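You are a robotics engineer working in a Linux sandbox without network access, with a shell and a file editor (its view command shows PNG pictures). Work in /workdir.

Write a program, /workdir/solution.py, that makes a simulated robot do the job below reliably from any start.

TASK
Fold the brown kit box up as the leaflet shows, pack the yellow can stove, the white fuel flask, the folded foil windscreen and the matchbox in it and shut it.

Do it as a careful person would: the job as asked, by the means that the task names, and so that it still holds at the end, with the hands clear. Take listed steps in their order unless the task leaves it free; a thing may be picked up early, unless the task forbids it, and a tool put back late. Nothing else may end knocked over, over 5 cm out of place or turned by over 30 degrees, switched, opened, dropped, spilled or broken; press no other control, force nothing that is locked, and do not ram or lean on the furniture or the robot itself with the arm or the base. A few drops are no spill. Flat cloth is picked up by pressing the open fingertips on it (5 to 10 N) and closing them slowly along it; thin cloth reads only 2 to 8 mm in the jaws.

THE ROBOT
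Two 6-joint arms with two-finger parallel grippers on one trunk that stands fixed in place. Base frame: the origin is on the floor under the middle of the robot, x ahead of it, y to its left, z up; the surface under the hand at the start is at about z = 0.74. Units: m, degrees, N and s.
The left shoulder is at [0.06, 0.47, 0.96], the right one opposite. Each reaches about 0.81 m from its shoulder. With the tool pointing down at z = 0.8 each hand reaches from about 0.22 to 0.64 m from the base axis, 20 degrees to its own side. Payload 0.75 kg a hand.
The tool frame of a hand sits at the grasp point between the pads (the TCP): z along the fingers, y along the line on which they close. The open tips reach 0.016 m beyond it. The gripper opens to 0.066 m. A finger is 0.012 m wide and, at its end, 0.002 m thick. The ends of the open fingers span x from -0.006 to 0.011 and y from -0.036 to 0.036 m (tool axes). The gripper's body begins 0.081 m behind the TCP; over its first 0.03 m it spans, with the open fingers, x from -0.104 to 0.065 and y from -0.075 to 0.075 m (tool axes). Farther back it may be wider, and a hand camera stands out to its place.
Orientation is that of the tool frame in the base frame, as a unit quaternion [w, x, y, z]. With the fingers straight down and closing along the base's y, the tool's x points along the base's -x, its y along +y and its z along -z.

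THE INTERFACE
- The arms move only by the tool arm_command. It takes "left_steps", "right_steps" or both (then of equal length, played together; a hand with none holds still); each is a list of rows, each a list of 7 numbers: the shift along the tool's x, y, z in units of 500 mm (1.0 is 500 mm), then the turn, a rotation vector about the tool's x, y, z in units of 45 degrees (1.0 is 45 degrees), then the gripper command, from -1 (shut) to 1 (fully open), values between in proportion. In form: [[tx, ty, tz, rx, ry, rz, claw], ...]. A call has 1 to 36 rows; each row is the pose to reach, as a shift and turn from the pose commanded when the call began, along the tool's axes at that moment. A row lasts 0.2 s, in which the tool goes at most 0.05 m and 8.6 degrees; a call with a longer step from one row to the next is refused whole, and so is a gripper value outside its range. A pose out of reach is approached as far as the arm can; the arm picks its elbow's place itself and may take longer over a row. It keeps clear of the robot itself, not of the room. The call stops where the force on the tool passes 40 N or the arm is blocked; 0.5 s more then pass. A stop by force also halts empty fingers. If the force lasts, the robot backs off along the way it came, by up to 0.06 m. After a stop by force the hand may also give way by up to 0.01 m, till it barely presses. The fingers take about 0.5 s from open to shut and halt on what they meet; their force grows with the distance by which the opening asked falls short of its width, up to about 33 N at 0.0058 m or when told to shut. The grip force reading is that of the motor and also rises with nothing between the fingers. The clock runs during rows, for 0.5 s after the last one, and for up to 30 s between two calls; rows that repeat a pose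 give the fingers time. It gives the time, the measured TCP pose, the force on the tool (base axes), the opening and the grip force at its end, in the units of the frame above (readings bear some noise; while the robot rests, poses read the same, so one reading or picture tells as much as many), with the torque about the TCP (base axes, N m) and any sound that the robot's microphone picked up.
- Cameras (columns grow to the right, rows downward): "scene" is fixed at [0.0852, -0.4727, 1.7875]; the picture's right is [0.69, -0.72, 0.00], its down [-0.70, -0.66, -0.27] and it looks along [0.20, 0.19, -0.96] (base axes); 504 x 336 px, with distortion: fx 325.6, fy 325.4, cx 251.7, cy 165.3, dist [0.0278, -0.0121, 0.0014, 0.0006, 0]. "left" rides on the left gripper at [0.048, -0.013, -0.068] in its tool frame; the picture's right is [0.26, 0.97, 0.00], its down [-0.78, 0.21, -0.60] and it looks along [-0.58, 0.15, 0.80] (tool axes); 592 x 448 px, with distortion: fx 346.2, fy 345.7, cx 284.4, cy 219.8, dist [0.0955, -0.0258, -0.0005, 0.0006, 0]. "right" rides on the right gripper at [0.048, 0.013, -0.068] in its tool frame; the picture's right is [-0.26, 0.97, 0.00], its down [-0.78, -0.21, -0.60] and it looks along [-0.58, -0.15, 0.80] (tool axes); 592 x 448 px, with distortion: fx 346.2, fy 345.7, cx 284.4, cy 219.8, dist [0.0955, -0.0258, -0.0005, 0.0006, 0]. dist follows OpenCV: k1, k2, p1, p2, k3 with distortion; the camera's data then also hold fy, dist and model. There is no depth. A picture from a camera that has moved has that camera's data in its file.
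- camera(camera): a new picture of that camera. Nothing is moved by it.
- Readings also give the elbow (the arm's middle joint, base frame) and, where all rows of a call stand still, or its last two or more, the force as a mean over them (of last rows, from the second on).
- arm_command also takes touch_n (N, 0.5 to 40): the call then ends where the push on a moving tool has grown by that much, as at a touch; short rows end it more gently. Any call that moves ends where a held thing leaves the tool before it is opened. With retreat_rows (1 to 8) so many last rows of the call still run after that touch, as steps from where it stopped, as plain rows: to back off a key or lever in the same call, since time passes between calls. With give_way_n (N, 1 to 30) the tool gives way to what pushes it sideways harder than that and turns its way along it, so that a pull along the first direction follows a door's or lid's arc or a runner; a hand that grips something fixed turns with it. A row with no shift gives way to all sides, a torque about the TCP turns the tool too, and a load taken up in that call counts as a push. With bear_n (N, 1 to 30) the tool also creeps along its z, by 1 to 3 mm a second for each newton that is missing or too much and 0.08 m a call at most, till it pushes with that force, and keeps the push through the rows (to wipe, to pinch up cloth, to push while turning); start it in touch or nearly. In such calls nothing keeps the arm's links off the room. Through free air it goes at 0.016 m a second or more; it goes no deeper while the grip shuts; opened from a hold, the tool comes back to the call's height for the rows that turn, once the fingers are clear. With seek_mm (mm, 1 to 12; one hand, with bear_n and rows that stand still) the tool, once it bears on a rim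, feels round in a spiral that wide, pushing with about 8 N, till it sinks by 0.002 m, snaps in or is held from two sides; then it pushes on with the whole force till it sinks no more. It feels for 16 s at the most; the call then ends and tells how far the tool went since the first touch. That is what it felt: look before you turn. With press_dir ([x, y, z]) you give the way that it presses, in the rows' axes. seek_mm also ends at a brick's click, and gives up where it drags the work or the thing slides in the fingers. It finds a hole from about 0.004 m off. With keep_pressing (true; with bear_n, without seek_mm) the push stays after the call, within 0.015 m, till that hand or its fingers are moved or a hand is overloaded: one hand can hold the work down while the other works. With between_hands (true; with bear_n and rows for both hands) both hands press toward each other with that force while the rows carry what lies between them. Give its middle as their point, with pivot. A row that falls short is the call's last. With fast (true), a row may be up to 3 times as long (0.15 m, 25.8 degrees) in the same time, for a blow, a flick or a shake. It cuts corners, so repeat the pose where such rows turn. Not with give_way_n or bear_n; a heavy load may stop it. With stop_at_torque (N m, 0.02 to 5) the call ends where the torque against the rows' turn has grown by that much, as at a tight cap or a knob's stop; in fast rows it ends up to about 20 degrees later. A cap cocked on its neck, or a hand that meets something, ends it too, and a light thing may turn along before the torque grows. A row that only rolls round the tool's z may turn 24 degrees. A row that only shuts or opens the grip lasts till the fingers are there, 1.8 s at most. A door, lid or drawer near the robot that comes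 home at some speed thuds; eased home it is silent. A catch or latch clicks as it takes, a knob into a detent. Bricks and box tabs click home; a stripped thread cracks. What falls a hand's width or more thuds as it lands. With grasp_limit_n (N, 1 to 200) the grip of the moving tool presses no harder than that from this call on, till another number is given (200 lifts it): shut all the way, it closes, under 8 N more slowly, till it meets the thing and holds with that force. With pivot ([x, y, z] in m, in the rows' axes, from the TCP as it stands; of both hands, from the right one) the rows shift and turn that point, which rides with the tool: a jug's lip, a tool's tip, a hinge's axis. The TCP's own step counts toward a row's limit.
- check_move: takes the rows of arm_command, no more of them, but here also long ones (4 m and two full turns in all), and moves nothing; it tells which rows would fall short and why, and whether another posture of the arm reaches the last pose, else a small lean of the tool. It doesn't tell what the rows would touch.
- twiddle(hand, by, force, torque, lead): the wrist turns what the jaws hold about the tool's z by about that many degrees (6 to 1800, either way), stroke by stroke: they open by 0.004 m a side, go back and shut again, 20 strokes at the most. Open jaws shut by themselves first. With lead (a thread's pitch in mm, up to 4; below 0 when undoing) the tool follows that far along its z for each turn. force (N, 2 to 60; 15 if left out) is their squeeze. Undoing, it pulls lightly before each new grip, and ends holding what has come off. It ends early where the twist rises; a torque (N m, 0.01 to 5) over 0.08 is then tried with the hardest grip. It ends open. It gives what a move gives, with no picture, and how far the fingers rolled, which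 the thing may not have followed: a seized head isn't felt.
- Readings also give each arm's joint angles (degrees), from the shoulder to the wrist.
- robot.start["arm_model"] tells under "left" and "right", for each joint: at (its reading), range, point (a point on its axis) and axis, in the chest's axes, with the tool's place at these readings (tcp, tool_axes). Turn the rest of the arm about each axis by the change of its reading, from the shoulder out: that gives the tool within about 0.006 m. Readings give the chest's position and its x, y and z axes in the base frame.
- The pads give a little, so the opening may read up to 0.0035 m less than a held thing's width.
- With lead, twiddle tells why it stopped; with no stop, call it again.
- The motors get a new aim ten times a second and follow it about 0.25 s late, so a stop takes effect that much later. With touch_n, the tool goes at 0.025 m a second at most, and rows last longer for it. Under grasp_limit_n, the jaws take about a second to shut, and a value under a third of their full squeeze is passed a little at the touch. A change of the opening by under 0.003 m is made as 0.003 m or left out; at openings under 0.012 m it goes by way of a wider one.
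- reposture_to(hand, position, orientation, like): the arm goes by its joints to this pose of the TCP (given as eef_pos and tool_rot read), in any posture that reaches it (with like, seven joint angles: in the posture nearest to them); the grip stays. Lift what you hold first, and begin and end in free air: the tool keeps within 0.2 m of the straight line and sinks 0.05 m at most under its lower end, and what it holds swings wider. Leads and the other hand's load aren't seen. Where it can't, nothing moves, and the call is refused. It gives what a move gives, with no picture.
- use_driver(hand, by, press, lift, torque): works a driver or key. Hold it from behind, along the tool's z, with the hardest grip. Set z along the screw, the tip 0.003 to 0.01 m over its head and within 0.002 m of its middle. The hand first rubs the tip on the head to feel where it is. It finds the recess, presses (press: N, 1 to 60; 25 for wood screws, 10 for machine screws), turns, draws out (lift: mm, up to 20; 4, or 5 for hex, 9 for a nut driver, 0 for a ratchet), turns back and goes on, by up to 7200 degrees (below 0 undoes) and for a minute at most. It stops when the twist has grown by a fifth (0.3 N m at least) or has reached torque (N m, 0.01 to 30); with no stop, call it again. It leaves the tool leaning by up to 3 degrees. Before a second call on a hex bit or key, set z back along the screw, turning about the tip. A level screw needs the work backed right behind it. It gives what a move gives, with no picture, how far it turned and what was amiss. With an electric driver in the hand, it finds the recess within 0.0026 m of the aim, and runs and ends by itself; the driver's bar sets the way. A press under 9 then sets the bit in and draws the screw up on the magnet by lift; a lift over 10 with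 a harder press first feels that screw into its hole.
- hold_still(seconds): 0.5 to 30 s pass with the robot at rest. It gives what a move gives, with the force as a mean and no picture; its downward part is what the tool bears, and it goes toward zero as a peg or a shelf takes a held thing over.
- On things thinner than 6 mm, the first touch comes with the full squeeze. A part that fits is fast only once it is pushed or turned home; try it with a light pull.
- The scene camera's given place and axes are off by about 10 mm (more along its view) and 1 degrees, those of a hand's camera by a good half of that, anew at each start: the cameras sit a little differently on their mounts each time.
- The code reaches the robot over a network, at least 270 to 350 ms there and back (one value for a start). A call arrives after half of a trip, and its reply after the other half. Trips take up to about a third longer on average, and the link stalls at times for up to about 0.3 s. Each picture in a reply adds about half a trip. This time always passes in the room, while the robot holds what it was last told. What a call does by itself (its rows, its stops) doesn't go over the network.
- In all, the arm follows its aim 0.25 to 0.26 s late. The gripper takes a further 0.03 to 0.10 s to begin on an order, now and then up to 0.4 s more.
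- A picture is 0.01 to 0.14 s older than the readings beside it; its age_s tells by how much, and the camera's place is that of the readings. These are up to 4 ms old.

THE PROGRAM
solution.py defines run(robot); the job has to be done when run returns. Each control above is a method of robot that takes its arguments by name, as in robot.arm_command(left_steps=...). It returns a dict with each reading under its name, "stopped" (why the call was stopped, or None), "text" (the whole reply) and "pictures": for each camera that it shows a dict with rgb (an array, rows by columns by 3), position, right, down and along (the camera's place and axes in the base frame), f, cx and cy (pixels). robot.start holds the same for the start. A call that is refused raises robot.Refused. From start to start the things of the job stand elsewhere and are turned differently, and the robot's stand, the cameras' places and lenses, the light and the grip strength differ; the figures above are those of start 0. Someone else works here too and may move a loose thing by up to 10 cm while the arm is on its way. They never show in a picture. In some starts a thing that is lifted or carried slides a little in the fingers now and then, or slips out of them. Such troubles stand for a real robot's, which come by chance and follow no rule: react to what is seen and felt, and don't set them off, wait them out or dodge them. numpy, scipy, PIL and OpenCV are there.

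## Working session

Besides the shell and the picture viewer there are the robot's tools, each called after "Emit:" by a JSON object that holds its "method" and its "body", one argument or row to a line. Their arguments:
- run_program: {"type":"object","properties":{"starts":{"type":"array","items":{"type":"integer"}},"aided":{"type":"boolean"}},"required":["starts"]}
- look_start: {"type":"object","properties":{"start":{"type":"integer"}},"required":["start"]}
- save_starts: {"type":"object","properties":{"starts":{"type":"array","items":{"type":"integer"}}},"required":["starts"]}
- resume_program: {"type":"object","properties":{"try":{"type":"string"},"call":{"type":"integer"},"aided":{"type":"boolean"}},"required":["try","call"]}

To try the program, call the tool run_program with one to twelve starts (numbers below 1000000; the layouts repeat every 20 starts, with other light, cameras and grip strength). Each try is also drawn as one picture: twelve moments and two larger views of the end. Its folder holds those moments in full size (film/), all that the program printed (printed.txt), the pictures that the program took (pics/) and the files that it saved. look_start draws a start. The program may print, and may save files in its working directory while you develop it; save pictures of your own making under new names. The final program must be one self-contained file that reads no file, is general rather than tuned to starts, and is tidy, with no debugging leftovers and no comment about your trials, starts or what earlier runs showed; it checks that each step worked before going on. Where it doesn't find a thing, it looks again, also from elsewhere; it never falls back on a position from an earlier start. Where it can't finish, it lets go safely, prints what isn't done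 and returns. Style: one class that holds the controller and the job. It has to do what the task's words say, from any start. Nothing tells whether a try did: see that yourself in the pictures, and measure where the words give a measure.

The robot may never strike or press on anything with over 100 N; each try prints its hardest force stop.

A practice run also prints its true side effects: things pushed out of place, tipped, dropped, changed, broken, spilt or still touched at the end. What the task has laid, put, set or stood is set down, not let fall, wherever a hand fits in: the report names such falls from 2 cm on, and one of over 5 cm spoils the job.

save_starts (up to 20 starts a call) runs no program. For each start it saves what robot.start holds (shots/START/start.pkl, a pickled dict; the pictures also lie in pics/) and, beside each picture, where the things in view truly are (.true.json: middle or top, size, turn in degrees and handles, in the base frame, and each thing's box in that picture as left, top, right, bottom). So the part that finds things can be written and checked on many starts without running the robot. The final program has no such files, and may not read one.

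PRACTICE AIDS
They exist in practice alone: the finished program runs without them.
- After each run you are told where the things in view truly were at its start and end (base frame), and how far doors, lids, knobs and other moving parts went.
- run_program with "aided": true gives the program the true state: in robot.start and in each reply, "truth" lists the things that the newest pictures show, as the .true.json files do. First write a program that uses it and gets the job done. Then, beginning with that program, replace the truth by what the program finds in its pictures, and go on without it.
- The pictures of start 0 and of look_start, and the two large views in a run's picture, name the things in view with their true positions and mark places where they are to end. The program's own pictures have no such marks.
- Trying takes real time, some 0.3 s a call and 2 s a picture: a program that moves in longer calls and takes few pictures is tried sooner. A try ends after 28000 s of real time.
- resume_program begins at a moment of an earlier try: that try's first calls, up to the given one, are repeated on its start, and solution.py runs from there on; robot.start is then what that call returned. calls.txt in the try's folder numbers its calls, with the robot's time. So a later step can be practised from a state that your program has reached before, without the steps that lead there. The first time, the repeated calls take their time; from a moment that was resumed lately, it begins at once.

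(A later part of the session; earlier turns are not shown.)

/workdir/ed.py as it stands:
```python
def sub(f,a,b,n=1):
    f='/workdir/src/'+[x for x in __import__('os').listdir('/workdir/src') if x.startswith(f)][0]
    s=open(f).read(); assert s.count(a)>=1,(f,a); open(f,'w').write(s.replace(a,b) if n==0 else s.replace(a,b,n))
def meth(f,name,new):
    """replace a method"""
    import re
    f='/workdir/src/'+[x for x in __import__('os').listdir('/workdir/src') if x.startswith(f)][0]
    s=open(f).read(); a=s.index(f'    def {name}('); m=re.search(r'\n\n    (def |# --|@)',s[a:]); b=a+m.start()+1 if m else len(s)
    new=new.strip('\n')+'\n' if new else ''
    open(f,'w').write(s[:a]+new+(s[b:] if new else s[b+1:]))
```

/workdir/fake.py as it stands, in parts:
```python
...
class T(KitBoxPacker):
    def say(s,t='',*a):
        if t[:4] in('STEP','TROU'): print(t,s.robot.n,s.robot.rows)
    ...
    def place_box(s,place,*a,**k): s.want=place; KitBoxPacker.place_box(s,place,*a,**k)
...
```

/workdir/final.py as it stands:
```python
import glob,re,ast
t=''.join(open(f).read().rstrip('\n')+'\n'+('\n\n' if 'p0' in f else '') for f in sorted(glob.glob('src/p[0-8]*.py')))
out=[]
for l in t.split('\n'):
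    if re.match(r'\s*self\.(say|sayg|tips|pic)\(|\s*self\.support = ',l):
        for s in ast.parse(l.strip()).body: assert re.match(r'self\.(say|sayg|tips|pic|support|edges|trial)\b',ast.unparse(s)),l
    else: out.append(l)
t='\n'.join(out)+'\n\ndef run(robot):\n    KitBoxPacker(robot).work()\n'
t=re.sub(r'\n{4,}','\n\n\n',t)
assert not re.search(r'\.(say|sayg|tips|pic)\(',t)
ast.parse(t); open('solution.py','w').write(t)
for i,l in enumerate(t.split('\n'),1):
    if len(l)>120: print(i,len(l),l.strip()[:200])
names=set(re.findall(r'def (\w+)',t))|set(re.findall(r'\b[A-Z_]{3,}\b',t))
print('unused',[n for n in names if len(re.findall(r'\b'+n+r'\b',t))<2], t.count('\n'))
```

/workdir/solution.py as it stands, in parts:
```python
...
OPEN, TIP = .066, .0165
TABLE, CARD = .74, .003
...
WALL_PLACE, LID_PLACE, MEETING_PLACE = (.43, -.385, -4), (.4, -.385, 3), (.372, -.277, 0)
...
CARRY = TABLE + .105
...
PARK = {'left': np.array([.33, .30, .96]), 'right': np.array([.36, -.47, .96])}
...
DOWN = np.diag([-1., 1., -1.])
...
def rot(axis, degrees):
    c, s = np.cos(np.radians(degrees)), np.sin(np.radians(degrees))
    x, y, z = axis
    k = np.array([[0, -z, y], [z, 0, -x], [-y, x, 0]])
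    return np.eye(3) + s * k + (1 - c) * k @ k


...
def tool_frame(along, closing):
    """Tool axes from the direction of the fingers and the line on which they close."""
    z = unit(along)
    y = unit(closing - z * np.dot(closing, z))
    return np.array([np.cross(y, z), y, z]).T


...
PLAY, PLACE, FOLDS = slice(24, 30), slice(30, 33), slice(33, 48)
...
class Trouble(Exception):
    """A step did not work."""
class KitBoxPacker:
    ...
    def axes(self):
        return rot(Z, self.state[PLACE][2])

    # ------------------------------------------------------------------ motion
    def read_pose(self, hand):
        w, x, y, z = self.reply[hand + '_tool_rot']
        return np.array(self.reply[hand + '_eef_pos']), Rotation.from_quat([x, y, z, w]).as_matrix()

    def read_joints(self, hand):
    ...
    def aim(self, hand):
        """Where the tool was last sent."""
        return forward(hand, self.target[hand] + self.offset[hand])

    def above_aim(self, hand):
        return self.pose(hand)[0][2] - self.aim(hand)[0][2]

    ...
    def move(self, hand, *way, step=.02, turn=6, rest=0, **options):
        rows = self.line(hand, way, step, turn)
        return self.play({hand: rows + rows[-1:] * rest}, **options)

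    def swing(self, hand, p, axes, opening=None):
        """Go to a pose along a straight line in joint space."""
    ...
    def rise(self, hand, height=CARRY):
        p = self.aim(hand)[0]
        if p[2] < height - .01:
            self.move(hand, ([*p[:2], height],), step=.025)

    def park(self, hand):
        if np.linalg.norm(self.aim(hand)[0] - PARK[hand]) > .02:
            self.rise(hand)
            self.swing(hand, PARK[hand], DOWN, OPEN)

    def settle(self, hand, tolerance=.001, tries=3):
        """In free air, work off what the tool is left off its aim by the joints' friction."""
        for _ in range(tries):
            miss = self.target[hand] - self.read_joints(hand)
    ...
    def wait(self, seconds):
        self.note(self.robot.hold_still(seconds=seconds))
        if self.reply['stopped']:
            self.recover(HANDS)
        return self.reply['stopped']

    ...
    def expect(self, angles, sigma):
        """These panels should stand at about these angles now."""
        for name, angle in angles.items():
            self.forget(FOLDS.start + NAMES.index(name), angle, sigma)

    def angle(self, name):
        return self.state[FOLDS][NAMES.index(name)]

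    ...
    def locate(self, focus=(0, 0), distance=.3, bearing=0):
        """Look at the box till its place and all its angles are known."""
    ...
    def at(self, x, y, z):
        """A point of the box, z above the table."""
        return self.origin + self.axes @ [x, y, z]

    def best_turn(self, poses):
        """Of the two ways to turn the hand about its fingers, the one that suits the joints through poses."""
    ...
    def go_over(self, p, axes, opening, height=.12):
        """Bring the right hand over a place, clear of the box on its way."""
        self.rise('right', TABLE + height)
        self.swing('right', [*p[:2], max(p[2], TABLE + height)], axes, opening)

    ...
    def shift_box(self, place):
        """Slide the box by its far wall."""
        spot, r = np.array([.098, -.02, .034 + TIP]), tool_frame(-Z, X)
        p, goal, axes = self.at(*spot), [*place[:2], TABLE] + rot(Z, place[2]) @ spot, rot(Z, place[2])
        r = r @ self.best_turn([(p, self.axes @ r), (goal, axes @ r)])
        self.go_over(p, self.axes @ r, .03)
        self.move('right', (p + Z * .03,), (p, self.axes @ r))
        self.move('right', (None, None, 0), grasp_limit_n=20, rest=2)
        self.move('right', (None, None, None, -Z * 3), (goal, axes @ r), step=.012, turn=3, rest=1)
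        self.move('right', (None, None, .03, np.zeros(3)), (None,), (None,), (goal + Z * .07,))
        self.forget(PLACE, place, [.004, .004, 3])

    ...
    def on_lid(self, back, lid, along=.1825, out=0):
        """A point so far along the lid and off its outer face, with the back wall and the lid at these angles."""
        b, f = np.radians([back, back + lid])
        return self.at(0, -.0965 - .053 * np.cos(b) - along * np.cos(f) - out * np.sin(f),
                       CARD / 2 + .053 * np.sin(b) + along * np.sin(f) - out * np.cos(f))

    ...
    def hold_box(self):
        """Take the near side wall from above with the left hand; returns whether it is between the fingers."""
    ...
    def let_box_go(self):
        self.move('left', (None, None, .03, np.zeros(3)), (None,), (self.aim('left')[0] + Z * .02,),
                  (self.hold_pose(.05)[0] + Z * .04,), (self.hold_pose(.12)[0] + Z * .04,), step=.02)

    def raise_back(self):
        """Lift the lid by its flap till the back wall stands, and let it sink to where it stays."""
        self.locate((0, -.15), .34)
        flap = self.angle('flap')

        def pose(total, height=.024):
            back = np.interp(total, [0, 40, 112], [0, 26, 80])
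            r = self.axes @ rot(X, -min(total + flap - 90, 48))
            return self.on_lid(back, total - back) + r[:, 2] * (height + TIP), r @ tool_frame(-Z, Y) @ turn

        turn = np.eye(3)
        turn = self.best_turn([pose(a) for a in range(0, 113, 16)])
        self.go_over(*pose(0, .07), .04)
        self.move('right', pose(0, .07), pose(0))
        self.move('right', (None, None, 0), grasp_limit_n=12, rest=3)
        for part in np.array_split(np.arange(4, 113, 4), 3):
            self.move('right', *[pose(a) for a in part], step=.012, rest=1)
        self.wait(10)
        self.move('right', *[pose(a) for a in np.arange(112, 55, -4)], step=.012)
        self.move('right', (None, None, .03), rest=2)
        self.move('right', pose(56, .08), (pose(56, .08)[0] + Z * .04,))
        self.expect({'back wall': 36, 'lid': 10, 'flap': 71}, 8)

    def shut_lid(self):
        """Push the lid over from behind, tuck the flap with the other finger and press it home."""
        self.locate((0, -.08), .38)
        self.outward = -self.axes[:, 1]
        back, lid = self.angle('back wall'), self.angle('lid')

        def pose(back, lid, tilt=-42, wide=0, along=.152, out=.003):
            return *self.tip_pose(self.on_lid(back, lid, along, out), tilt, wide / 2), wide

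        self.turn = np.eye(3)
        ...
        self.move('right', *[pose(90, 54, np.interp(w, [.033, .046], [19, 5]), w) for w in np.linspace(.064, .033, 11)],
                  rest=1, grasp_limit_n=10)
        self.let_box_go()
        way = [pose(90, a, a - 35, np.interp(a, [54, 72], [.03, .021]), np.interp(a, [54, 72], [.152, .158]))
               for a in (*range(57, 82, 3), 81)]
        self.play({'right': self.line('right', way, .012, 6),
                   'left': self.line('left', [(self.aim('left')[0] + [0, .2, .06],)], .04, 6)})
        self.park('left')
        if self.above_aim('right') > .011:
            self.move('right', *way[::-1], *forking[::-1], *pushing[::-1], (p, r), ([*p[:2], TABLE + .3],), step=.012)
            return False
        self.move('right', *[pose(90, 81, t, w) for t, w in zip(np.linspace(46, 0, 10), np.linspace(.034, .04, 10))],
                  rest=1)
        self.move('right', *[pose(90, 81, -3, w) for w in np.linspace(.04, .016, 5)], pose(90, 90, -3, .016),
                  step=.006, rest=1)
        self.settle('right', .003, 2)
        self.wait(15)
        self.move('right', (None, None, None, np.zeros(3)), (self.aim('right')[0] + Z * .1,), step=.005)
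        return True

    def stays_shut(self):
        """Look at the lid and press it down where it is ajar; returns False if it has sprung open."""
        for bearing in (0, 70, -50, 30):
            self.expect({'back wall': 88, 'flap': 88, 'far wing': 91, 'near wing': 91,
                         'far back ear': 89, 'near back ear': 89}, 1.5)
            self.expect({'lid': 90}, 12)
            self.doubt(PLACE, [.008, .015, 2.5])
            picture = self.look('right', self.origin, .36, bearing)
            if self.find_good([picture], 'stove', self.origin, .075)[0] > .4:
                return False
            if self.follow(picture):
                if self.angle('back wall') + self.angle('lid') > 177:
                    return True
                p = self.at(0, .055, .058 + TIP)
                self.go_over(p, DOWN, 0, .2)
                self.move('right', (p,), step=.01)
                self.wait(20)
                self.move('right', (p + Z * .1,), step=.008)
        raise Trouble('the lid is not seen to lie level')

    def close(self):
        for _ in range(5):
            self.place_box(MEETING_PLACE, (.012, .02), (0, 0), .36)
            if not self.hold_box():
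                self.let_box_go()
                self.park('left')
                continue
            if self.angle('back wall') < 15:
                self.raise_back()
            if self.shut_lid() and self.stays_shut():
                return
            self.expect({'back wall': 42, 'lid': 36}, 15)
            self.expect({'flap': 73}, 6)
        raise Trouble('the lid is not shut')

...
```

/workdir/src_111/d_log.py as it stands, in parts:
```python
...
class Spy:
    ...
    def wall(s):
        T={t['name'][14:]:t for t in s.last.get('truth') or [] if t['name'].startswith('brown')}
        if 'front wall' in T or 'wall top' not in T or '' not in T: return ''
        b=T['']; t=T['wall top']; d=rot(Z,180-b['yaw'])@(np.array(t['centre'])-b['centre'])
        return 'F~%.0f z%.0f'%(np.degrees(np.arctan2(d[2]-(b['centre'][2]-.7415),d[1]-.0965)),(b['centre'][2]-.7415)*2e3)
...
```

```bash
cd /workdir; cat > ed60.py <<'EOF'
from ed import *
sub('p1','''        return rot(Z, self.state[PLACE][2])
''','''        return rot(Z, self.state[PLACE][2])

    @property
    def lid_slope(self):
        """From 0 with the lid flat on the table to 180 with the box shut."""
        return self.angle('back wall') + self.angle('lid')
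''')
meth('p1','park','''
    def park(self, hand):
        """Take a hand out of the way; the right one stays above a raised lid."""
        above = .11 * (hand == 'right' and 30 < self.lid_slope < 170)
        if np.linalg.norm(self.aim(hand)[0] - PARK[hand] - Z * above) > .02:
            self.rise(hand, CARRY + 1.6 * above)
            self.swing(hand, PARK[hand] + Z * above, DOWN, OPEN)
''')
sub('p4','''        """Slide the box by its far wall."""
        spot, r = np.array([.098, -.02, .034 + TIP]), tool_frame(-Z, X)
        p, goal, axes = self.at(*spot), [*place[:2], TABLE] + rot(Z, place[2]) @ spot, rot(Z, place[2])
        r = r @ self.best_turn([(p, self.axes @ r), (goal, axes @ r)])
''','''        """Slide the box by its far wall, with the bulk of the hand turned away from a raised lid."""
        raised = self.lid_slope > 55
        spot, r = np.array([.098, .025 if raised else -.02, .034 + TIP]), tool_frame(-Z, X)
        p, goal, axes = self.at(*spot), [*place[:2], TABLE] + rot(Z, place[2]) @ spot, rot(Z, place[2])
        r = r @ (rot(Z, 180) if raised else self.best_turn([(p, self.axes @ r), (goal, axes @ r)]))
''')
meth('p7','raise_back','''
    def raise_back(self):
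        """Lift the lid by its flap till the back wall stands, and let it sink to where it stays;
        returns whether the flap stayed in the fingers."""
        self.locate((0, -.15), .34)
        flap, start = self.angle('flap'), self.lid_slope * (self.lid_slope > 6)

        def pose(slope, height=.024):
            back = np.interp(slope, [0, 40, 112], [0, 26, 80])
            r = self.axes @ rot(X, -min(slope + flap - 90, 48))
            return self.on_lid(back, slope - back) + r[:, 2] * (height + TIP), r @ tool_frame(-Z, Y) @ turn

        turn = np.eye(3)
        turn = self.best_turn([pose(a) for a in range(0, 113, 16)])
        self.go_over(*pose(start, .07), .04)
        self.move('right', pose(start, .07), pose(start))
        self.move('right', (None, None, 0), grasp_limit_n=12, rest=3)
        for part in np.array_split(np.linspace(start, 112, 29)[1:], 3):
            self.move('right', *[pose(a) for a in part], step=.012, rest=1)
            self.pic('scene'); self.say(f'raised {part[-1]}')
        self.wait(10)
        held = self.reply['right_width'] > .001
        self.move('right', *[pose(a) for a in np.arange(112, 55, -4)], step=.012)
        self.move('right', (None, None, .03), rest=2)
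        self.move('right', pose(56, .08), (pose(56, .08)[0] + Z * .04,))
        self.pic('scene'); self.say('released')
        self.expect({'back wall': 36, 'lid': 10, 'flap': 71}, 8 if held else 15)
        return held
''')
sub('p7','''        if self.above_aim('right') > .011:
''','''        if self.reply['right_contact_force'][2] < 9:
            self.settle('right', .005, 2)
        if self.pose('right')[0][2] > way[-1][0][2] + .012:
''')
sub('p7','''        """Push the lid over from behind, tuck the flap with the other finger and press it home."""''',
'''        """Push the lid over from behind, tuck the flap with the other finger and press it home;
        if the lid lands on a wall, go back and return False."""''')
sub('p7','''                if self.angle('back wall') + self.angle('lid') > 177:''','''                if self.lid_slope > 177:''')
meth('p7','close','''
    def close(self):
        for _ in range(3):
            self.place_box(MEETING_PLACE, (.022, .04) if self.lid_slope > 55 else (.012, .02), (0, 0), .36)
            if not (self.hold_box() and (self.lid_slope > 38 or self.raise_back())):
                self.let_box_go()
                self.park('left')
            elif self.shut_lid() and self.stays_shut():
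                return
            else:
                self.expect({'back wall': 42, 'lid': 36}, 15)
                self.expect({'flap': 73}, 6)
        raise Trouble('the lid is not shut')
''')
EOF
PYTHONPATH=/workdir python3 ed60.py; grep -n "above_aim" src/*.py; python3 final.py; python3 fake.py solution.py
```

```text
src/p1_motion.py:60:    def above_aim(self, hand):
src/p5_front.py:75:        if self.above_aim('left') < -.009:
src/p5_front.py:80:            if stopped or self.above_aim('right') > limit:
src/p5_front.py:84:        return .005 < self.reply['right_width'] < .026 and self.above_aim('left') > -.0075
src/p5_front.py:95:            if stopped or self.clicks >= 2 or self.above_aim('left') < -.01:
src/p6_pack.py:80:        if self.move(hand, (p,), step=.008, rest=1) or self.above_aim(hand) > .011:
src/p6_pack.py:84:        if self.above_aim(hand) > .003:                  # the tips rest on what the good stands on
src/p6_pack.py:86:            self.move(hand, (p + Z * (self.above_aim(hand) + .001),), rest=1)
unused ['MORPH_ELLIPSE', 'INTER_LINEAR', 'BORDER_CONSTANT', '__init__'] 1688
Could not pack the goods: test
The box is folded, packed and shut.
980 5307
```

```bash
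cd /workdir; cat > ed61.py <<'EOF'
from ed import *
meth('p7','close','''
    def expect_sprung_lid(self):
        self.expect({'back wall': 42, 'lid': 36}, 15)
        self.expect({'flap': 73}, 6)

    def bring_lid_over(self):
        """With the left hand holding the box, raise the lid and shut it; returns whether it went home."""
        self.place_box(MEETING_PLACE, (.022, .04) if self.lid_slope > 55 else (.012, .02), (0, 0), .36)
        if self.hold_box() and (self.lid_slope > 38 or self.raise_back()):
            return self.shut_lid()
        self.let_box_go()
        self.park('left')
        return False

    def close(self):
        for _ in range(3):
            if (self.lid_slope > 150 or self.bring_lid_over()) and self.stays_shut():
                return
        raise Trouble('the lid is not shut')
''')
sub('p7','''([*p[:2], TABLE + .3],), step=.012)
            return False''','''([*p[:2], TABLE + .3],), step=.012)
            self.expect_sprung_lid()
            return False''')
sub('p7','''> .4:
                return False''','''> .4:
                self.expect_sprung_lid()
                return False''')
EOF
PYTHONPATH=/workdir python3 ed61.py; python3 final.py; python3 fake.py solution.py; cat src/p5_front.py
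```

```text
unused ['MORPH_ELLIPSE', 'BORDER_CONSTANT', '__init__', 'INTER_LINEAR'] 1696
Could not pack the goods: test
The box is folded, packed and shut.
980 5307

    # ------------------------------------------------------------------ the rolled front wall
    def stand_front(self):
        """Pin the floor and push the front wall upright; returns whether the pin held all the way."""
        self.outward = self.axes[:, 1]
        start = self.angle('front wall')
        wall, top = np.radians([start, min(start + self.angle('wall top'), 90)])
        reach = .053 * np.cos(wall) + .0065 * np.cos(top) + CARD / 2 * np.sin(top)
        inside = min(OPEN - .001 - reach, .038)
        edge = self.at(FORK, .0965 + reach, 0)
        self.turn = np.eye(3)
        self.turn = self.best_turn([self.tip_pose(edge, t, 0) for t in range(-20, 36, 5)])
        self.go_over(*self.tip_pose(edge + self.outward * .006, 0, (reach + inside) / 2), reach + inside)
        self.settle('right', .003, 2)
        self.catch_raised(edge, reach + inside, .006)

        def row(tilt, squeeze=.004):
            a, t = np.radians([np.interp(tilt, [0, 30], [start, 91]), tilt])
            wide = min(inside * np.cos(t) + .0595 * np.cos(a - t) + CARD / 2 * (1 - np.sin(t)), OPEN)
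            return *self.tip_pose(self.pin + Z * .0025 * np.sin(t), tilt, .0005 - wide / 2), wide - squeeze, -Z * 18

        if 'right' not in self.adrift:
            self.move('right', *map(row, range(0, 31, 2)), turn=3, rest=2, grasp_limit_n=8)
            self.say('stood')
            if 'right' not in self.adrift:
                self.move('right', row(30, 0), rest=2)
                self.say('eased')
                return True
            self.move('right', *[row(tilt, 0) for tilt in range(30, -1, -3)], turn=4)
        self.unpin(.1)
        return False

    def thumb_pose(self, up, y=.0945, back=0):
        """The left hand's shut fingers laid slantwise across the top of the front wall, or drawn back from there."""
        point = self.at(-.062, y, .0595 + up)
        home = unit((SHOULDER['left'] - point) * [1, 1, 0])
        r = tool_frame(-rot(np.cross(Z, home), 49 - 150 * back) @ Z, np.cross(home, Z))
        r = r @ rot(Z, 180) if r[2, 0] > 0 else r
        return point + home * back - r @ [.012, 0, TIP - .021], r

    def fork(self, tilt, depth, wide):
        """The right hand's outer finger against the upright front wall, its tip that far below the top."""
        t = np.radians(max(tilt, 0))
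        return *self.tip_pose(self.at(FORK, .097 + depth * np.sin(t), .061 - depth * np.cos(t)), tilt, wide / 2), wide

    def roll_front(self):
        """The left hand bears on the upright front wall while the right one folds the inner wall down;
        returns whether both walls are between its fingers."""
        self.swing('left', *self.thumb_pose(.07, back=.1), 0)
        if not self.stand_front():
            return False
        self.move('left', self.thumb_pose(.03))
        self.settle('left')
        self.move('left', self.thumb_pose(0), step=.006, rest=1)
        self.pic('scene', 'left'); self.say('thumb on', 'left')
        self.move('left', (None, None, None, -Z * 16), rest=1)
        self.pic('scene', 'left'); self.say('thumb 10', 'left')
        wide = self.reply['right_width']
        depth = (self.at(FORK, .097, .061) - self.tip_now(wide / 2)) @ -self.pose('right')[1][:, 2]
        self.move('right', (*self.fork(28, depth - .002, wide), np.zeros(3)),
                  *[self.fork(t, depth - .002, w)
                    for t, w in zip(np.linspace(26, 14, 7), np.linspace(wide, OPEN, 7))], rest=1)
        self.pic('scene', 'right'); self.say(f'unpinned {depth*1e3:.0f}')
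        self.move('right', *[self.fork(t, np.interp(t, [-20, 14], [.014, depth - .002]), OPEN)
                             for t in np.linspace(10, -20, 8)],
                  *[self.fork(-20, .014, w) for w in np.linspace(OPEN, .046, 6)], rest=1)
        self.pic('scene', 'right'); self.say('over')

        def swept(dip):
            a, tilt = np.radians(dip), np.interp(dip, [0, 45], [-20, 0])
            across = .039 * np.cos(a) + np.interp(dip, [30, 90], [.002, .006])
            return self.fork(tilt, .039 * np.sin(a) - across * np.tan(np.radians(tilt)),
                             across / np.cos(np.radians(tilt)))

        if self.above_aim('left') < -.009:
            return False
        for part, limit in zip(np.array_split(np.arange(0, 91, 5), 3), (.008, .017, .019)):
            stopped = self.move('right', *map(swept, part), step=.008, rest=1, grasp_limit_n=20)
            self.pic('scene', 'right'); self.say(f'swept {part[-1]}')
            if stopped or self.above_aim('right') > limit:
                return False
        self.move('right', (None, None, 0), rest=3)
        self.say('squeezed'); self.say('', 'left')
        return .005 < self.reply['right_width'] < .026 and self.above_aim('left') > -.0075

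    def latch_front(self):
        """With the inner wall squeezed to the front wall, press it down till both tabs click."""
        self.move('left', (*self.thumb_pose(-.004, .0895), None, -Z * 25), rest=2)
        self.say('thumb 25', 'left')
        for down, grip in ((8, 12), (12, 12), (16, 12), (20, 20), (20, 5), (20, 30), (24, 12), (24, 5), (24, 20)):
            push = np.clip(34 - self.reply['left_contact_force'][2], 0, 7) - self.push['left'][2]
            stopped = (self.move('left', (None, None, None, -Z * min(push, 52)), rest=1)
                       or self.move('right', (None, None, 0, -Z * down), rest=1, grasp_limit_n=grip) or self.wait(3))
            self.say(f'thumb {push:.0f}', 'left'); self.say()
            if stopped or self.clicks >= 2 or self.above_aim('left') < -.01:
                break

    def leave_front(self):
        self.move('right', (None, None, None, np.zeros(3)))
        self.move('left', (None, None, None, np.zeros(3)), (self.aim('left')[0] + Z * .033,),
                  self.thumb_pose(.07, back=.1))
        self.move('right', (None, None, np.clip(self.reply['right_width'] + .02, .03, OPEN)), rest=2)
        self.rise('right', TABLE + .13)
        self.park('left')
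        self.pic('scene', 'right'); self.say('latched?')

    def press_front(self):
        """Press the wall top level, over each tab if only one was heard."""
        self.locked = {'far side': 89, 'near side': 89, 'far front ear': 89.5, 'near front ear': 89.5,
                       'front wall': 89.5, 'wall top': 83, 'inner wall': 96}
        self.locate((0, .03))
        for x in (0,) if self.clicks > 1 else (.053, -.053):
            p, r = self.at(x, .0915, .056 + TIP), self.axes @ tool_frame(-Z, X)
            r = r @ self.best_turn([(p, r)])
            p -= r[:, 0] * .0025
            self.go_over(p, r, 0)
            self.press(p, r, 30)
            self.say('pressed')
            self.wait(12)
            self.say('held')
            self.move('right', (None, None, None, np.zeros(3)), (p + Z * .1,))
            self.pic('right'); self.say('off')

    def fold_front(self):
        self.fold_up('inner wall', WALL_PLACE, (0, .156), Y, .05, 90, 178)
        self.fold_up('front wall', WALL_PLACE, (0, .0965), Y, .0595, 42, 102, lead=2)
        for attempt in itertools.count():
            if self.clicks:
                return self.press_front()
            if attempt == 6:
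                raise Trouble('the tabs of the front wall are not in their slots')
            self.place_box(MEETING_PLACE, (.009, .018), (0, .09))
            self.park('right')
            if attempt % 3 == 0:
                self.calibrate_left(((-25, .22), (10, .2)))
            if self.roll_front():
                self.latch_front()
                self.expect({'wall top': 30, 'inner wall': 85}, 6)
            self.leave_front()
            self.expect({'front wall': 52}, 5)
            self.unsettle('wall top', 'inner wall', sigma=6)
            self.forget(PLACE, self.state[PLACE] - self.outward * .012 * (not self.clicks), [.004, .012, 2])
```

```bash
cd /workdir; cp solution.py final_v2.py
```

```text
(no output)
```

Emit:
{"method": "run_program", "body": {
  "starts": [220,201,210]
}}

```text
start 220: the program ran to its end; ended at 2742 s after 1216 calls; force stops 2, the hardest at 42 N; side effects: none; picture: runs/112_start220/film.png
truly, at the start (base frame, m): brown kit box middle [0.336, -0.356, 0.741], turned 166.0 degrees; yellow can stove middle [0.32, 0.075, 0.772], turned 30.0 degrees; brown kit box inside top [0.336, -0.357, 0.743], turned 166.0 degrees; white fuel flask middle [0.4, 0.016, 0.761], turned 30.0 degrees; folded foil windscreen middle [0.441, -0.058, 0.758], turned 30.0 degrees; matchbox middle [0.394, 0.117, 0.757], turned 120.0 degrees; kit goods board middle [0.397, 0.021, 0.75], turned 30.0 degrees; brown kit box left front ear middle [0.484, -0.266, 0.741], turned to -0.0 degrees (shut 90.0, open 0.0); brown kit box left side middle [0.456, -0.385, 0.741], turned to 0.0 degrees (shut 90.0, open 0.0); brown kit box front wall middle [0.365, -0.236, 0.741], turned to -0.0 degrees (shut 90.0, open 0.0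); brown kit box wall top middle [0.372, -0.207, 0.741], turned to -0.0 degrees (shut 90.0, open 0.0); box leaflet middle [0.67, -0.423, 0.873], turned -82.0 degrees; brown kit box inner wall middle [0.379, -0.178, 0.741], turned to -0.0 degrees (shut 90.0, open 0.0); brown kit box left back ear middle [0.426, -0.504, 0.741], turned to 0.0 degrees (shut 90.0, open 0.0); brown kit box back wall middle [0.307, -0.476, 0.741], turned to -0.0 degrees (shut 90.0, open 0.0); brown kit box right front ear middle [0.245, -0.208, 0.741], turned to -0.0 degrees (shut 90.0, open 0.0)
truly, at the end (base frame, m): matchbox middle [0.316, -0.255, 0.751], turned -180.0 degrees; brown kit box back wall middle [0.367, -0.391, 0.768], turned to 87.6 degrees (shut 90.0, open 0.0); brown kit box lid middle [0.37, -0.3, 0.795], turned to 91.9 degrees (shut 90.0, open 0.0); brown kit box right lid wing middle [0.28, -0.294, 0.775], turned to 94.0 degrees (shut 90.0, open 0.0); brown kit box right side middle [0.273, -0.29, 0.768], turned to 89.2 degrees (shut 90.0, open 0.0); brown kit box left side middle [0.467, -0.296, 0.768], turned to 89.2 degrees (shut 90.0, open 0.0); brown kit box wall top middle [0.373, -0.199, 0.795], turned to 76.7 degrees (shut 90.0, open 0.0); brown kit box inner wall middle [0.373, -0.203, 0.77], turned to 102.3 degrees (shut 90.0, open 0.0); brown kit box front wall middle [0.373, -0.196, 0.768], turned to 89.6 degrees (shut 90.0, open 0.0); kit goods board middle [0.397, 0.021, 0.75], turned 30.0 degrees; box leaflet middle [0.697, -0.423, 0.873], turned -87.0 degrees
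truly, parts that move: brown kit box left front ear turns from 90 (shut) to 0 (open) degrees: -0 at the start, -16.4 to 136.3 on the way, 89.6 at the end; brown kit box left side turns from 90 (shut) to 0 (open) degrees: 0 at the start, 0 to 143.6 on the way, 89.2 at the end; brown kit box front wall turns from 90 (shut) to 0 (open) degrees: -0 at the start, -0.1 to 93.1 on the way, 89.6 at the end; brown kit box wall top turns from 90 (shut) to 0 (open) degrees: -0 at the start, -0 to 80.7 on the way, 76.7 at the end; brown kit box inner wall turns from 90 (shut) to 0 (open) degrees: -0 at the start, -0 to 155 on the way, 102.3 at the end; brown kit box left back ear turns from 90 (shut) to 0 (open) degrees: 0 at the start, -16.7 to 135.5 on the way, 89.7 at the end; brown kit box back wall turns from 90 (shut) to 0 (open) degrees: -0 at the start, -2.3 to 87.6 on the way, 87.6 at the end; brown kit box right front ear turns from 90 (shut) to 0 (open) degrees: -0 at the start, -17.2 to 137.5 on the way, 89.6 at the end
The box is folded, packed and shut.

start 201: the program ran to its end; ended at 3859 s after 1617 calls; force stops 1, the hardest at 40 N; side effects: none; picture: runs/112_start201/film.png
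truly, at the start (base frame, m): brown kit box middle [0.358, -0.316, 0.741], turned 164.0 degrees; yellow can stove middle [0.338, 0.166, 0.772], turned 33.0 degrees; brown kit box inside top [0.357, -0.317, 0.743], turned 164.0 degrees; white fuel flask middle [0.42, 0.112, 0.761], turned 33.0 degrees; folded foil windscreen middle [0.466, 0.041, 0.758], turned 33.0 degrees; matchbox middle [0.409, 0.212, 0.757], turned 123.0 degrees; brown kit box inner wall middle [0.408, -0.14, 0.741], turned to -0.0 degrees (shut 90.0, open 0.0); brown kit box wall top middle [0.4, -0.169, 0.741], turned to -0.0 degrees (shut 90.0, open 0.0); brown kit box front wall middle [0.392, -0.197, 0.741], turned to -0.0 degrees (shut 90.0, open 0.0); brown kit box right front ear middle [0.274, -0.164, 0.741], turned to -0.0 degrees (shut 90.0, open 0.0); brown kit box left front ear middle [0.51, -0.232, 0.741], turned to -0.0 degrees (shut 90.0, open 0.0); kit goods board middle [0.418, 0.116, 0.75], turned 33.0 degrees; brown kit box right side middle [0.239, -0.282, 0.741], turned to 0.0 degrees (shut 90.0, open 0.0); brown kit box left side middle [0.476, -0.35, 0.741], turned to 0.0 degrees (shut 90.0, open 0.0); box leaflet middle [0.665, -0.292, 0.873], turned -97.0 degrees; brown kit box back wall middle [0.323, -0.434, 0.741], turned to -0.0 degrees (shut 90.0, open 0.0)
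truly, at the end (base frame, m): brown kit box middle [0.362, -0.276, 0.741], turned 180.0 degrees; yellow can stove middle [0.317, -0.304, 0.766], turned 90.0 degrees; brown kit box lid middle [0.362, -0.3, 0.842], turned to 64.9 degrees (shut 90.0, open 0.0); brown kit box back wall middle [0.362, -0.376, 0.768], turned to 83.8 degrees (shut 90.0, open 0.0); brown kit box right lid wing middle [0.269, -0.286, 0.826], turned to 88.1 degrees (shut 90.0, open 0.0); brown kit box lid flap middle [0.362, -0.205, 0.903], turned to -8.6 degrees (shut 90.0, open 0.0); brown kit box right side middle [0.266, -0.276, 0.768], turned to 89.7 degrees (shut 90.0, open 0.0); kit goods board middle [0.418, 0.116, 0.75], turned 33.0 degrees; brown kit box wall top middle [0.362, -0.183, 0.795], turned to 82.9 degrees (shut 90.0, open 0.0); brown kit box inner wall middle [0.362, -0.187, 0.769], turned to 96.3 degrees (shut 90.0, open 0.0); box leaflet middle [0.684, -0.293, 0.873], turned -93.0 degrees; green camp t-shirt middle [0.661, -0.66, 0.775], its own corners (two of the hem, then the upper outer ends) [[0.742, -0.665, 0.742], [0.666, -0.683, 0.741], [0.645, -0.562, 0.741], [0.722, -0.733, 0.743]], the middle of its top edge [0.575, -0.605, 0.742], 17% lying open
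truly, parts that move: brown kit box inner wall turns from 90 (shut) to 0 (open) degrees: -0 at the start, -0 to 154.9 on the way, 96.3 at the end; brown kit box wall top turns from 90 (shut) to 0 (open) degrees: -0 at the start, -0 to 84.8 on the way, 82.9 at the end; brown kit box front wall turns from 90 (shut) to 0 (open) degrees: -0 at the start, -0.1 to 90.6 on the way, 89.5 at the end; brown kit box right front ear turns from 90 (shut) to 0 (open) degrees: -0 at the start, -29.1 to 135.9 on the way, 89.6 at the end; brown kit box left front ear turns from 90 (shut) to 0 (open) degrees: -0 at the start, -27.8 to 137.8 on the way, 89.6 at the end; brown kit box right side turns from 90 (shut) to 0 (open) degrees: 0 at the start, 0 to 148.6 on the way, 89.7 at the end; brown kit box left side turns from 90 (shut) to 0 (open) degrees: 0 at the start, 0 to 148 on the way, 89.9 at the end; brown kit box back wall turns from 90 (shut) to 0 (open) degrees: -0 at the start, -3 to 87.8 on the way, 83.8 at the end
Could not shut the lid: the lid is not seen to lie level
Could not shut the lid: the box is not to be seen
Could not shut the lid: the lid is not seen to lie level
Not done: shut the lid

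start 210: the program ran to its end; ended at 2657 s after 1168 calls; force stops 0; side effects: none; picture: runs/112_start210/film.png
truly, at the start (base frame, m): brown kit box middle [0.434, -0.307, 0.741], turned 177.0 degrees; yellow can stove middle [0.413, -0.01, 0.772], turned 131.0 degrees; brown kit box inside top [0.434, -0.308, 0.743], turned 177.0 degrees; white fuel flask middle [0.454, 0.079, 0.761], turned 131.0 degrees; folded foil windscreen middle [0.518, 0.135, 0.758], turned 131.0 degrees; matchbox middle [0.357, 0.054, 0.757], turned -139.0 degrees; brown kit box right front ear middle [0.319, -0.177, 0.741], turned to -0.0 degrees (shut 90.0, open 0.0); brown kit box front wall middle [0.442, -0.184, 0.741], turned to -0.0 degrees (shut 90.0, open 0.0); kit goods board middle [0.45, 0.076, 0.75], turned 131.0 degrees; brown kit box right side middle [0.311, -0.299, 0.741], turned to 0.0 degrees (shut 90.0, open 0.0); brown kit box wall top middle [0.443, -0.154, 0.741], turned to -0.0 degrees (shut 90.0, open 0.0); brown kit box inner wall middle [0.445, -0.124, 0.741], turned to -0.0 degrees (shut 90.0, open 0.0); brown kit box left front ear middle [0.564, -0.192, 0.741], turned to -0.0 degrees (shut 90.0, open 0.0); brown kit box right back ear middle [0.304, -0.422, 0.741], turned to 0.0 degrees (shut 90.0, open 0.0); brown kit box left side middle [0.557, -0.314, 0.741], turned to 0.0 degrees (shut 90.0, open 0.0); brown kit box back wall middle [0.427, -0.43, 0.741], turned to -0.0 degrees (shut 90.0, open 0.0)
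truly, at the end (base frame, m): brown kit box middle [0.381, -0.295, 0.742], turned 178.0 degrees; yellow can stove middle [0.413, -0.01, 0.772], turned 131.0 degrees; brown kit box inside top [0.381, -0.297, 0.743], turned 178.0 degrees; white fuel flask middle [0.454, 0.079, 0.761], turned 131.0 degrees; folded foil windscreen middle [0.518, 0.135, 0.758], turned 131.0 degrees; matchbox middle [0.357, 0.054, 0.757], turned -139.0 degrees; brown kit box right back ear middle [0.303, -0.391, 0.775], turned to 81.2 degrees (shut 90.0, open 0.0); brown kit box left back ear middle [0.447, -0.394, 0.77], turned to 83.8 degrees (shut 90.0, open 0.0); brown kit box back wall middle [0.378, -0.419, 0.742], turned to -0.0 degrees (shut 90.0, open 0.0); brown kit box lid middle [0.374, -0.537, 0.741], turned to 0.0 degrees (shut 90.0, open 0.0); brown kit box right lid wing middle [0.261, -0.537, 0.742], turned to 0.0 degrees (shut 90.0, open 0.0); brown kit box left lid wing middle [0.487, -0.543, 0.742], turned to 0.0 degrees (shut 90.0, open 0.0); brown kit box right side middle [0.277, -0.293, 0.767], turned to 74.6 degrees (shut 90.0, open 0.0); brown kit box left side middle [0.479, -0.298, 0.768], turned to 86.7 degrees (shut 90.0, open 0.0); brown kit box lid flap middle [0.371, -0.65, 0.742], turned to 0.0 degrees (shut 90.0, open 0.0); brown kit box inner wall middle [0.384, -0.185, 0.804], turned to 92.5 degrees (shut 90.0, open 0.0)
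truly, parts that move: brown kit box right front ear turns from 90 (shut) to 0 (open) degrees: -0 at the start, -1.7 to 139.9 on the way, 83 at the end; brown kit box front wall turns from 90 (shut) to 0 (open) degrees: -0 at the start, -0.1 to 92.6 on the way, 53.1 at the end; brown kit box right side turns from 90 (shut) to 0 (open) degrees: 0 at the start, 0 to 125.8 on the way, 74.6 at the end; brown kit box wall top turns from 90 (shut) to 0 (open) degrees: -0 at the start, -0.3 to 10.6 on the way, 1.5 at the end; brown kit box inner wall turns from 90 (shut) to 0 (open) degrees: -0 at the start, -0 to 153.6 on the way, 92.5 at the end; brown kit box left front ear turns from 90 (shut) to 0 (open) degrees: -0 at the start, -25.3 to 143.5 on the way, 85.2 at the end; brown kit box right back ear turns from 90 (shut) to 0 (open) degrees: 0 at the start, 0 to 139.8 on the way, 81.2 at the end; brown kit box left side turns from 90 (shut) to 0 (open) degrees: 0 at the start, 0 to 147 on the way, 86.7 at the end
Could not roll the front wall over: the tabs of the front wall are not in their slots
Could not roll the front wall over: the tabs of the front wall are not in their slots
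Could not roll the front wall over: the tabs of the front wall are not in their slots
Not done: roll the front wall over, fold the flap and the wings, pack the goods, shut the lid
```

```bash
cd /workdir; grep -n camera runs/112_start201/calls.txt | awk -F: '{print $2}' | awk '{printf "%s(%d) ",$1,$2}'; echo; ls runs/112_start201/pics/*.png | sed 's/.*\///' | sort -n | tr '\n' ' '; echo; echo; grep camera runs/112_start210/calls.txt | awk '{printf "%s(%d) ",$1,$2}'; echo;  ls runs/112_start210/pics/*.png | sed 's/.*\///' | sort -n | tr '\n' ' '
```

```text
5(7) 7(10) 9(12) 11(17) 13(22) 15(25) 18(33) 20(36) 22(41) 24(45) 27(50) 29(54) 31(58) 35(68) 46(95) 69(150) 96(216) 113(258) 122(277) 142(329) 161(381) 180(433) 198(484) 209(507) 212(516) 219(531) 240(574) 265(627) 280(657) 299(698) 315(736) 317(742) 324(763) 335(799) 337(802) 339(805) 349(836) 351(840) 360(856) 371(892) 373(897) 384(933) 394(954) 396(956) 421(1007) 436(1038) 454(1079) 471(1120) 481(1137) 483(1140) 498(1173) 513(1206) 528(1240) 530(1242) 542(1264) 554(1284) 558(1292) 560(1296) 599(1382) 608(1416) 615(1436) 638(1483) 664(1539) 679(1570) 697(1612) 713(1651) 720(1671) 722(1676) 744(1722) 766(1767) 787(1812) 808(1856) 830(1903) 852(1949) 859(1962) 881(2010) 904(2059) 927(2111) 946(2154) 953(2168) 970(2210) 986(2250) 993(2263) 996(2272) 1003(2288) 1024(2332) 1046(2379) 1061(2411) 1083(2459) 1090(2475) 1106(2519) 1108(2527) 1112(2535) 1114(2537) 1116(2542) 1118(2544) 1120(2549) 1122(2553) 1124(2561) 1129(2568) 1132(2578) 1137(2585) 1149(2610) 1152(2624) 1157(2630) 1164(2652) 1166(2657) 1168(2661) 1172(2669) 1174(2671) 1176(2675) 1178(2678) 1180(2683) 1182(2685) 1184(2689) 1186(2692) 1188(2694) 1190(2697) 1192(2700) 1194(2704) 1196(2707) 1198(2710) 1200(2718) 1205(2724) 1220(2758) 1222(2765) 1227(2771) 1241(2807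) 1246(2814) 1262(2852) 1264(2858) 1269(2864) 1281(2895) 1286(2901) 1301(2931) 1304(2942) 1309(2949) 1322(2989) 1327(2996) 1340(3032) 1342(3037) 1347(3043) 1360(3071) 1362(3076) 1364(3081) 1366(3083) 1373(3103) 1382(3123) 1394(3169) 1407(3225) 1414(3244) 1424(3264) 1439(3326) 1441(3327) 1448(3347) 1457(3367) 1475(3430) 1481(3465) 1483(3472) 1489(3506) 1502(3552) 1509(3571) 1516(3593) 1518(3597) 1520(3602) 1522(3609) 1533(3639) 1535(3642) 1537(3648) 1539(3655) 1550(3684) 1552(3687) 1559(3709) 1561(3713) 1563(3718) 1565(3725) 1572(3746) 1574(3750) 1581(3771) 1588(3793) 1590(3797) 1592(3802) 1594(3810) 1595(3811) 1597(3816) 1605(3830) 1607(3835) 1609(3842) 1611(3847) 
000_left.png 000_right.png 000_scene.png 006_scene.png 008_right.png 011_right.png 013_right.png 016_right.png 019_right.png 023_right.png 026_right.png 028_right.png 031_right.png 035_left.png 037_left.png 040_left.png 045_right.png 060_right.png 090_right.png 124_right.png 144_right.png 154_right.png 177_right.png 199_right.png 220_right.png 240_right.png 252_right.png 255_right.png 263_right.png 285_right.png 312_right.png 328_right.png 348_right.png 365_right.png 367_right.png 374_right.png 386_right.png 388_right.png 390_right.png 401_right.png 403_right.png 413_right.png 424_right.png 426_right.png 438_right.png 449_right.png 451_right.png 477_right.png 492_right.png 511_right.png 529_right.png 539_right.png 541_right.png 556_right.png 572_right.png 588_right.png 590_right.png 602_right.png 614_right.png 618_left.png 620_left.png 661_right.png 670_right.png 677_right.png 701_right.png 728_right.png 743_right.png 762_right.png 778_right.png 785_right.png 787_right.png 810_right.png 832_right.png 854_right.png 875_right.png 898_right.png 920_right.png 927_right.png 950_right.png 973_right.png 997_right.png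 1016_right.png 1023_right.png 1041_right.png 1057_right.png 1064_right.png 1067_right.png 1074_right.png 1096_right.png 1118_right.png 1133_right.png 1156_right.png 1163_right.png 1179_right.png 1181_right.png 1185_left.png 1187_left.png 1189_left.png 1191_left.png 1193_left.png 1195_left.png 1197_left.png 1202_left.png 1206_left.png 1211_left.png 1223_right.png 1226_right.png 1231_right.png 1238_right.png 1240_right.png 1242_right.png 1246_left.png 1248_left.png 1250_left.png 1252_left.png 1254_left.png 1256_left.png 1258_left.png 1260_left.png 1262_left.png 1264_left.png 1266_left.png 1268_left.png 1270_left.png 1272_left.png 1275_left.png 1280_left.png 1295_right.png 1297_right.png 1302_right.png 1316_left.png 1321_left.png 1337_right.png 1340_right.png 1345_right.png 1357_left.png 1362_left.png 1377_right.png 1380_right.png 1385_right.png 1398_right.png 1403_right.png 1417_right.png 1419_right.png 1424_right.png 1437_right.png 1439_right.png 1441_right.png 1443_right.png 1450_right.png 1459_right.png 1472_right.png 1485_right.png 1492_right.png 1502_right.png 1517_right.png 1519_right.png 1527_right.png 1536_right.png 1554_right.png 1560_right.png 1562_right.png 1568_right.png 1582_right.png 1589_right.png 1596_right.png 1598_right.png 1600_right.png 1602_right.png 1613_right.png 1615_right.png 1617_right.png 1619_right.png 1630_right.png 1632_right.png 1640_right.png 1642_right.png 1644_right.png 1646_right.png 1653_right.png 1655_right.png 1662_right.png 1669_right.png 1671_right.png 1673_right.png 1675_right.png 1676_scene.png 1678_right.png 1686_right.png 1688_right.png 1690_right.png 1692_right.png 

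5(7) 7(9) 9(12) 11(16) 13(20) 15(23) 18(31) 20(35) 22(39) 24(43) 27(49) 29(53) 31(59) 33(62) 36(71) 46(92) 72(153) 89(197) 109(244) 129(306) 139(326) 161(380) 180(431) 183(440) 190(454) 207(485) 231(530) 247(567) 267(611) 269(617) 276(637) 287(672) 289(675) 299(706) 301(709) 311(740) 313(744) 324(780) 326(783) 352(839) 367(875) 382(908) 389(927) 409(989) 427(1033) 429(1036) 444(1073) 459(1110) 475(1147) 482(1166) 498(1202) 500(1206) 507(1226) 511(1233) 513(1237) 539(1292) 546(1310) 572(1366) 579(1384) 606(1441) 613(1458) 616(1465) 618(1469) 643(1523) 650(1540) 677(1597) 684(1614) 719(1686) 726(1704) 729(1710) 731(1714) 756(1769) 763(1786) 792(1846) 799(1863) 826(1921) 833(1939) 836(1945) 838(1949) 866(2007) 873(2024) 900(2081) 907(2099) 942(2170) 949(2187) 952(2194) 954(2198) 982(2255) 989(2272) 1016(2330) 1023(2347) 1053(2408) 1060(2425) 1063(2432) 1065(2436) 1091(2491) 1098(2509) 1127(2570) 1134(2587) 
000_left.png 000_right.png 000_scene.png 006_scene.png 008_right.png 011_right.png 013_right.png 016_right.png 018_right.png 022_right.png 025_right.png 027_right.png 030_right.png 034_left.png 036_left.png 039_left.png 041_left.png 045_right.png 059_right.png 092_right.png 113_right.png 137_right.png 160_right.png 171_right.png 196_right.png 217_right.png 220_right.png 228_right.png 246_right.png 272_right.png 289_right.png 311_right.png 313_right.png 320_right.png 332_right.png 334_right.png 345_right.png 347_right.png 358_right.png 360_right.png 372_right.png 374_right.png 401_right.png 417_right.png 433_right.png 440_right.png 462_right.png 480_right.png 482_right.png 498_right.png 514_right.png 530_right.png 538_right.png 554_right.png 556_right.png 564_right.png 568_left.png 570_left.png 597_right.png 604_right.png 631_right.png 638_right.png 666_right.png 673_right.png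 676_left.png 678_left.png 704_right.png 711_right.png 739_right.png 746_right.png 782_right.png 789_right.png 792_left.png 794_left.png 820_right.png 827_right.png 857_right.png 864_right.png 891_right.png 898_right.png 902_left.png 904_left.png 932_right.png 939_right.png 967_right.png 974_right.png 1010_right.png 1017_right.png 1020_left.png 1022_left.png 1050_right.png 1058_right.png 1085_right.png 1092_right.png 1123_right.png 1130_right.png 1133_left.png 1135_left.png 1161_right.png 1168_right.png 1198_right.png 1205_right.png 
```

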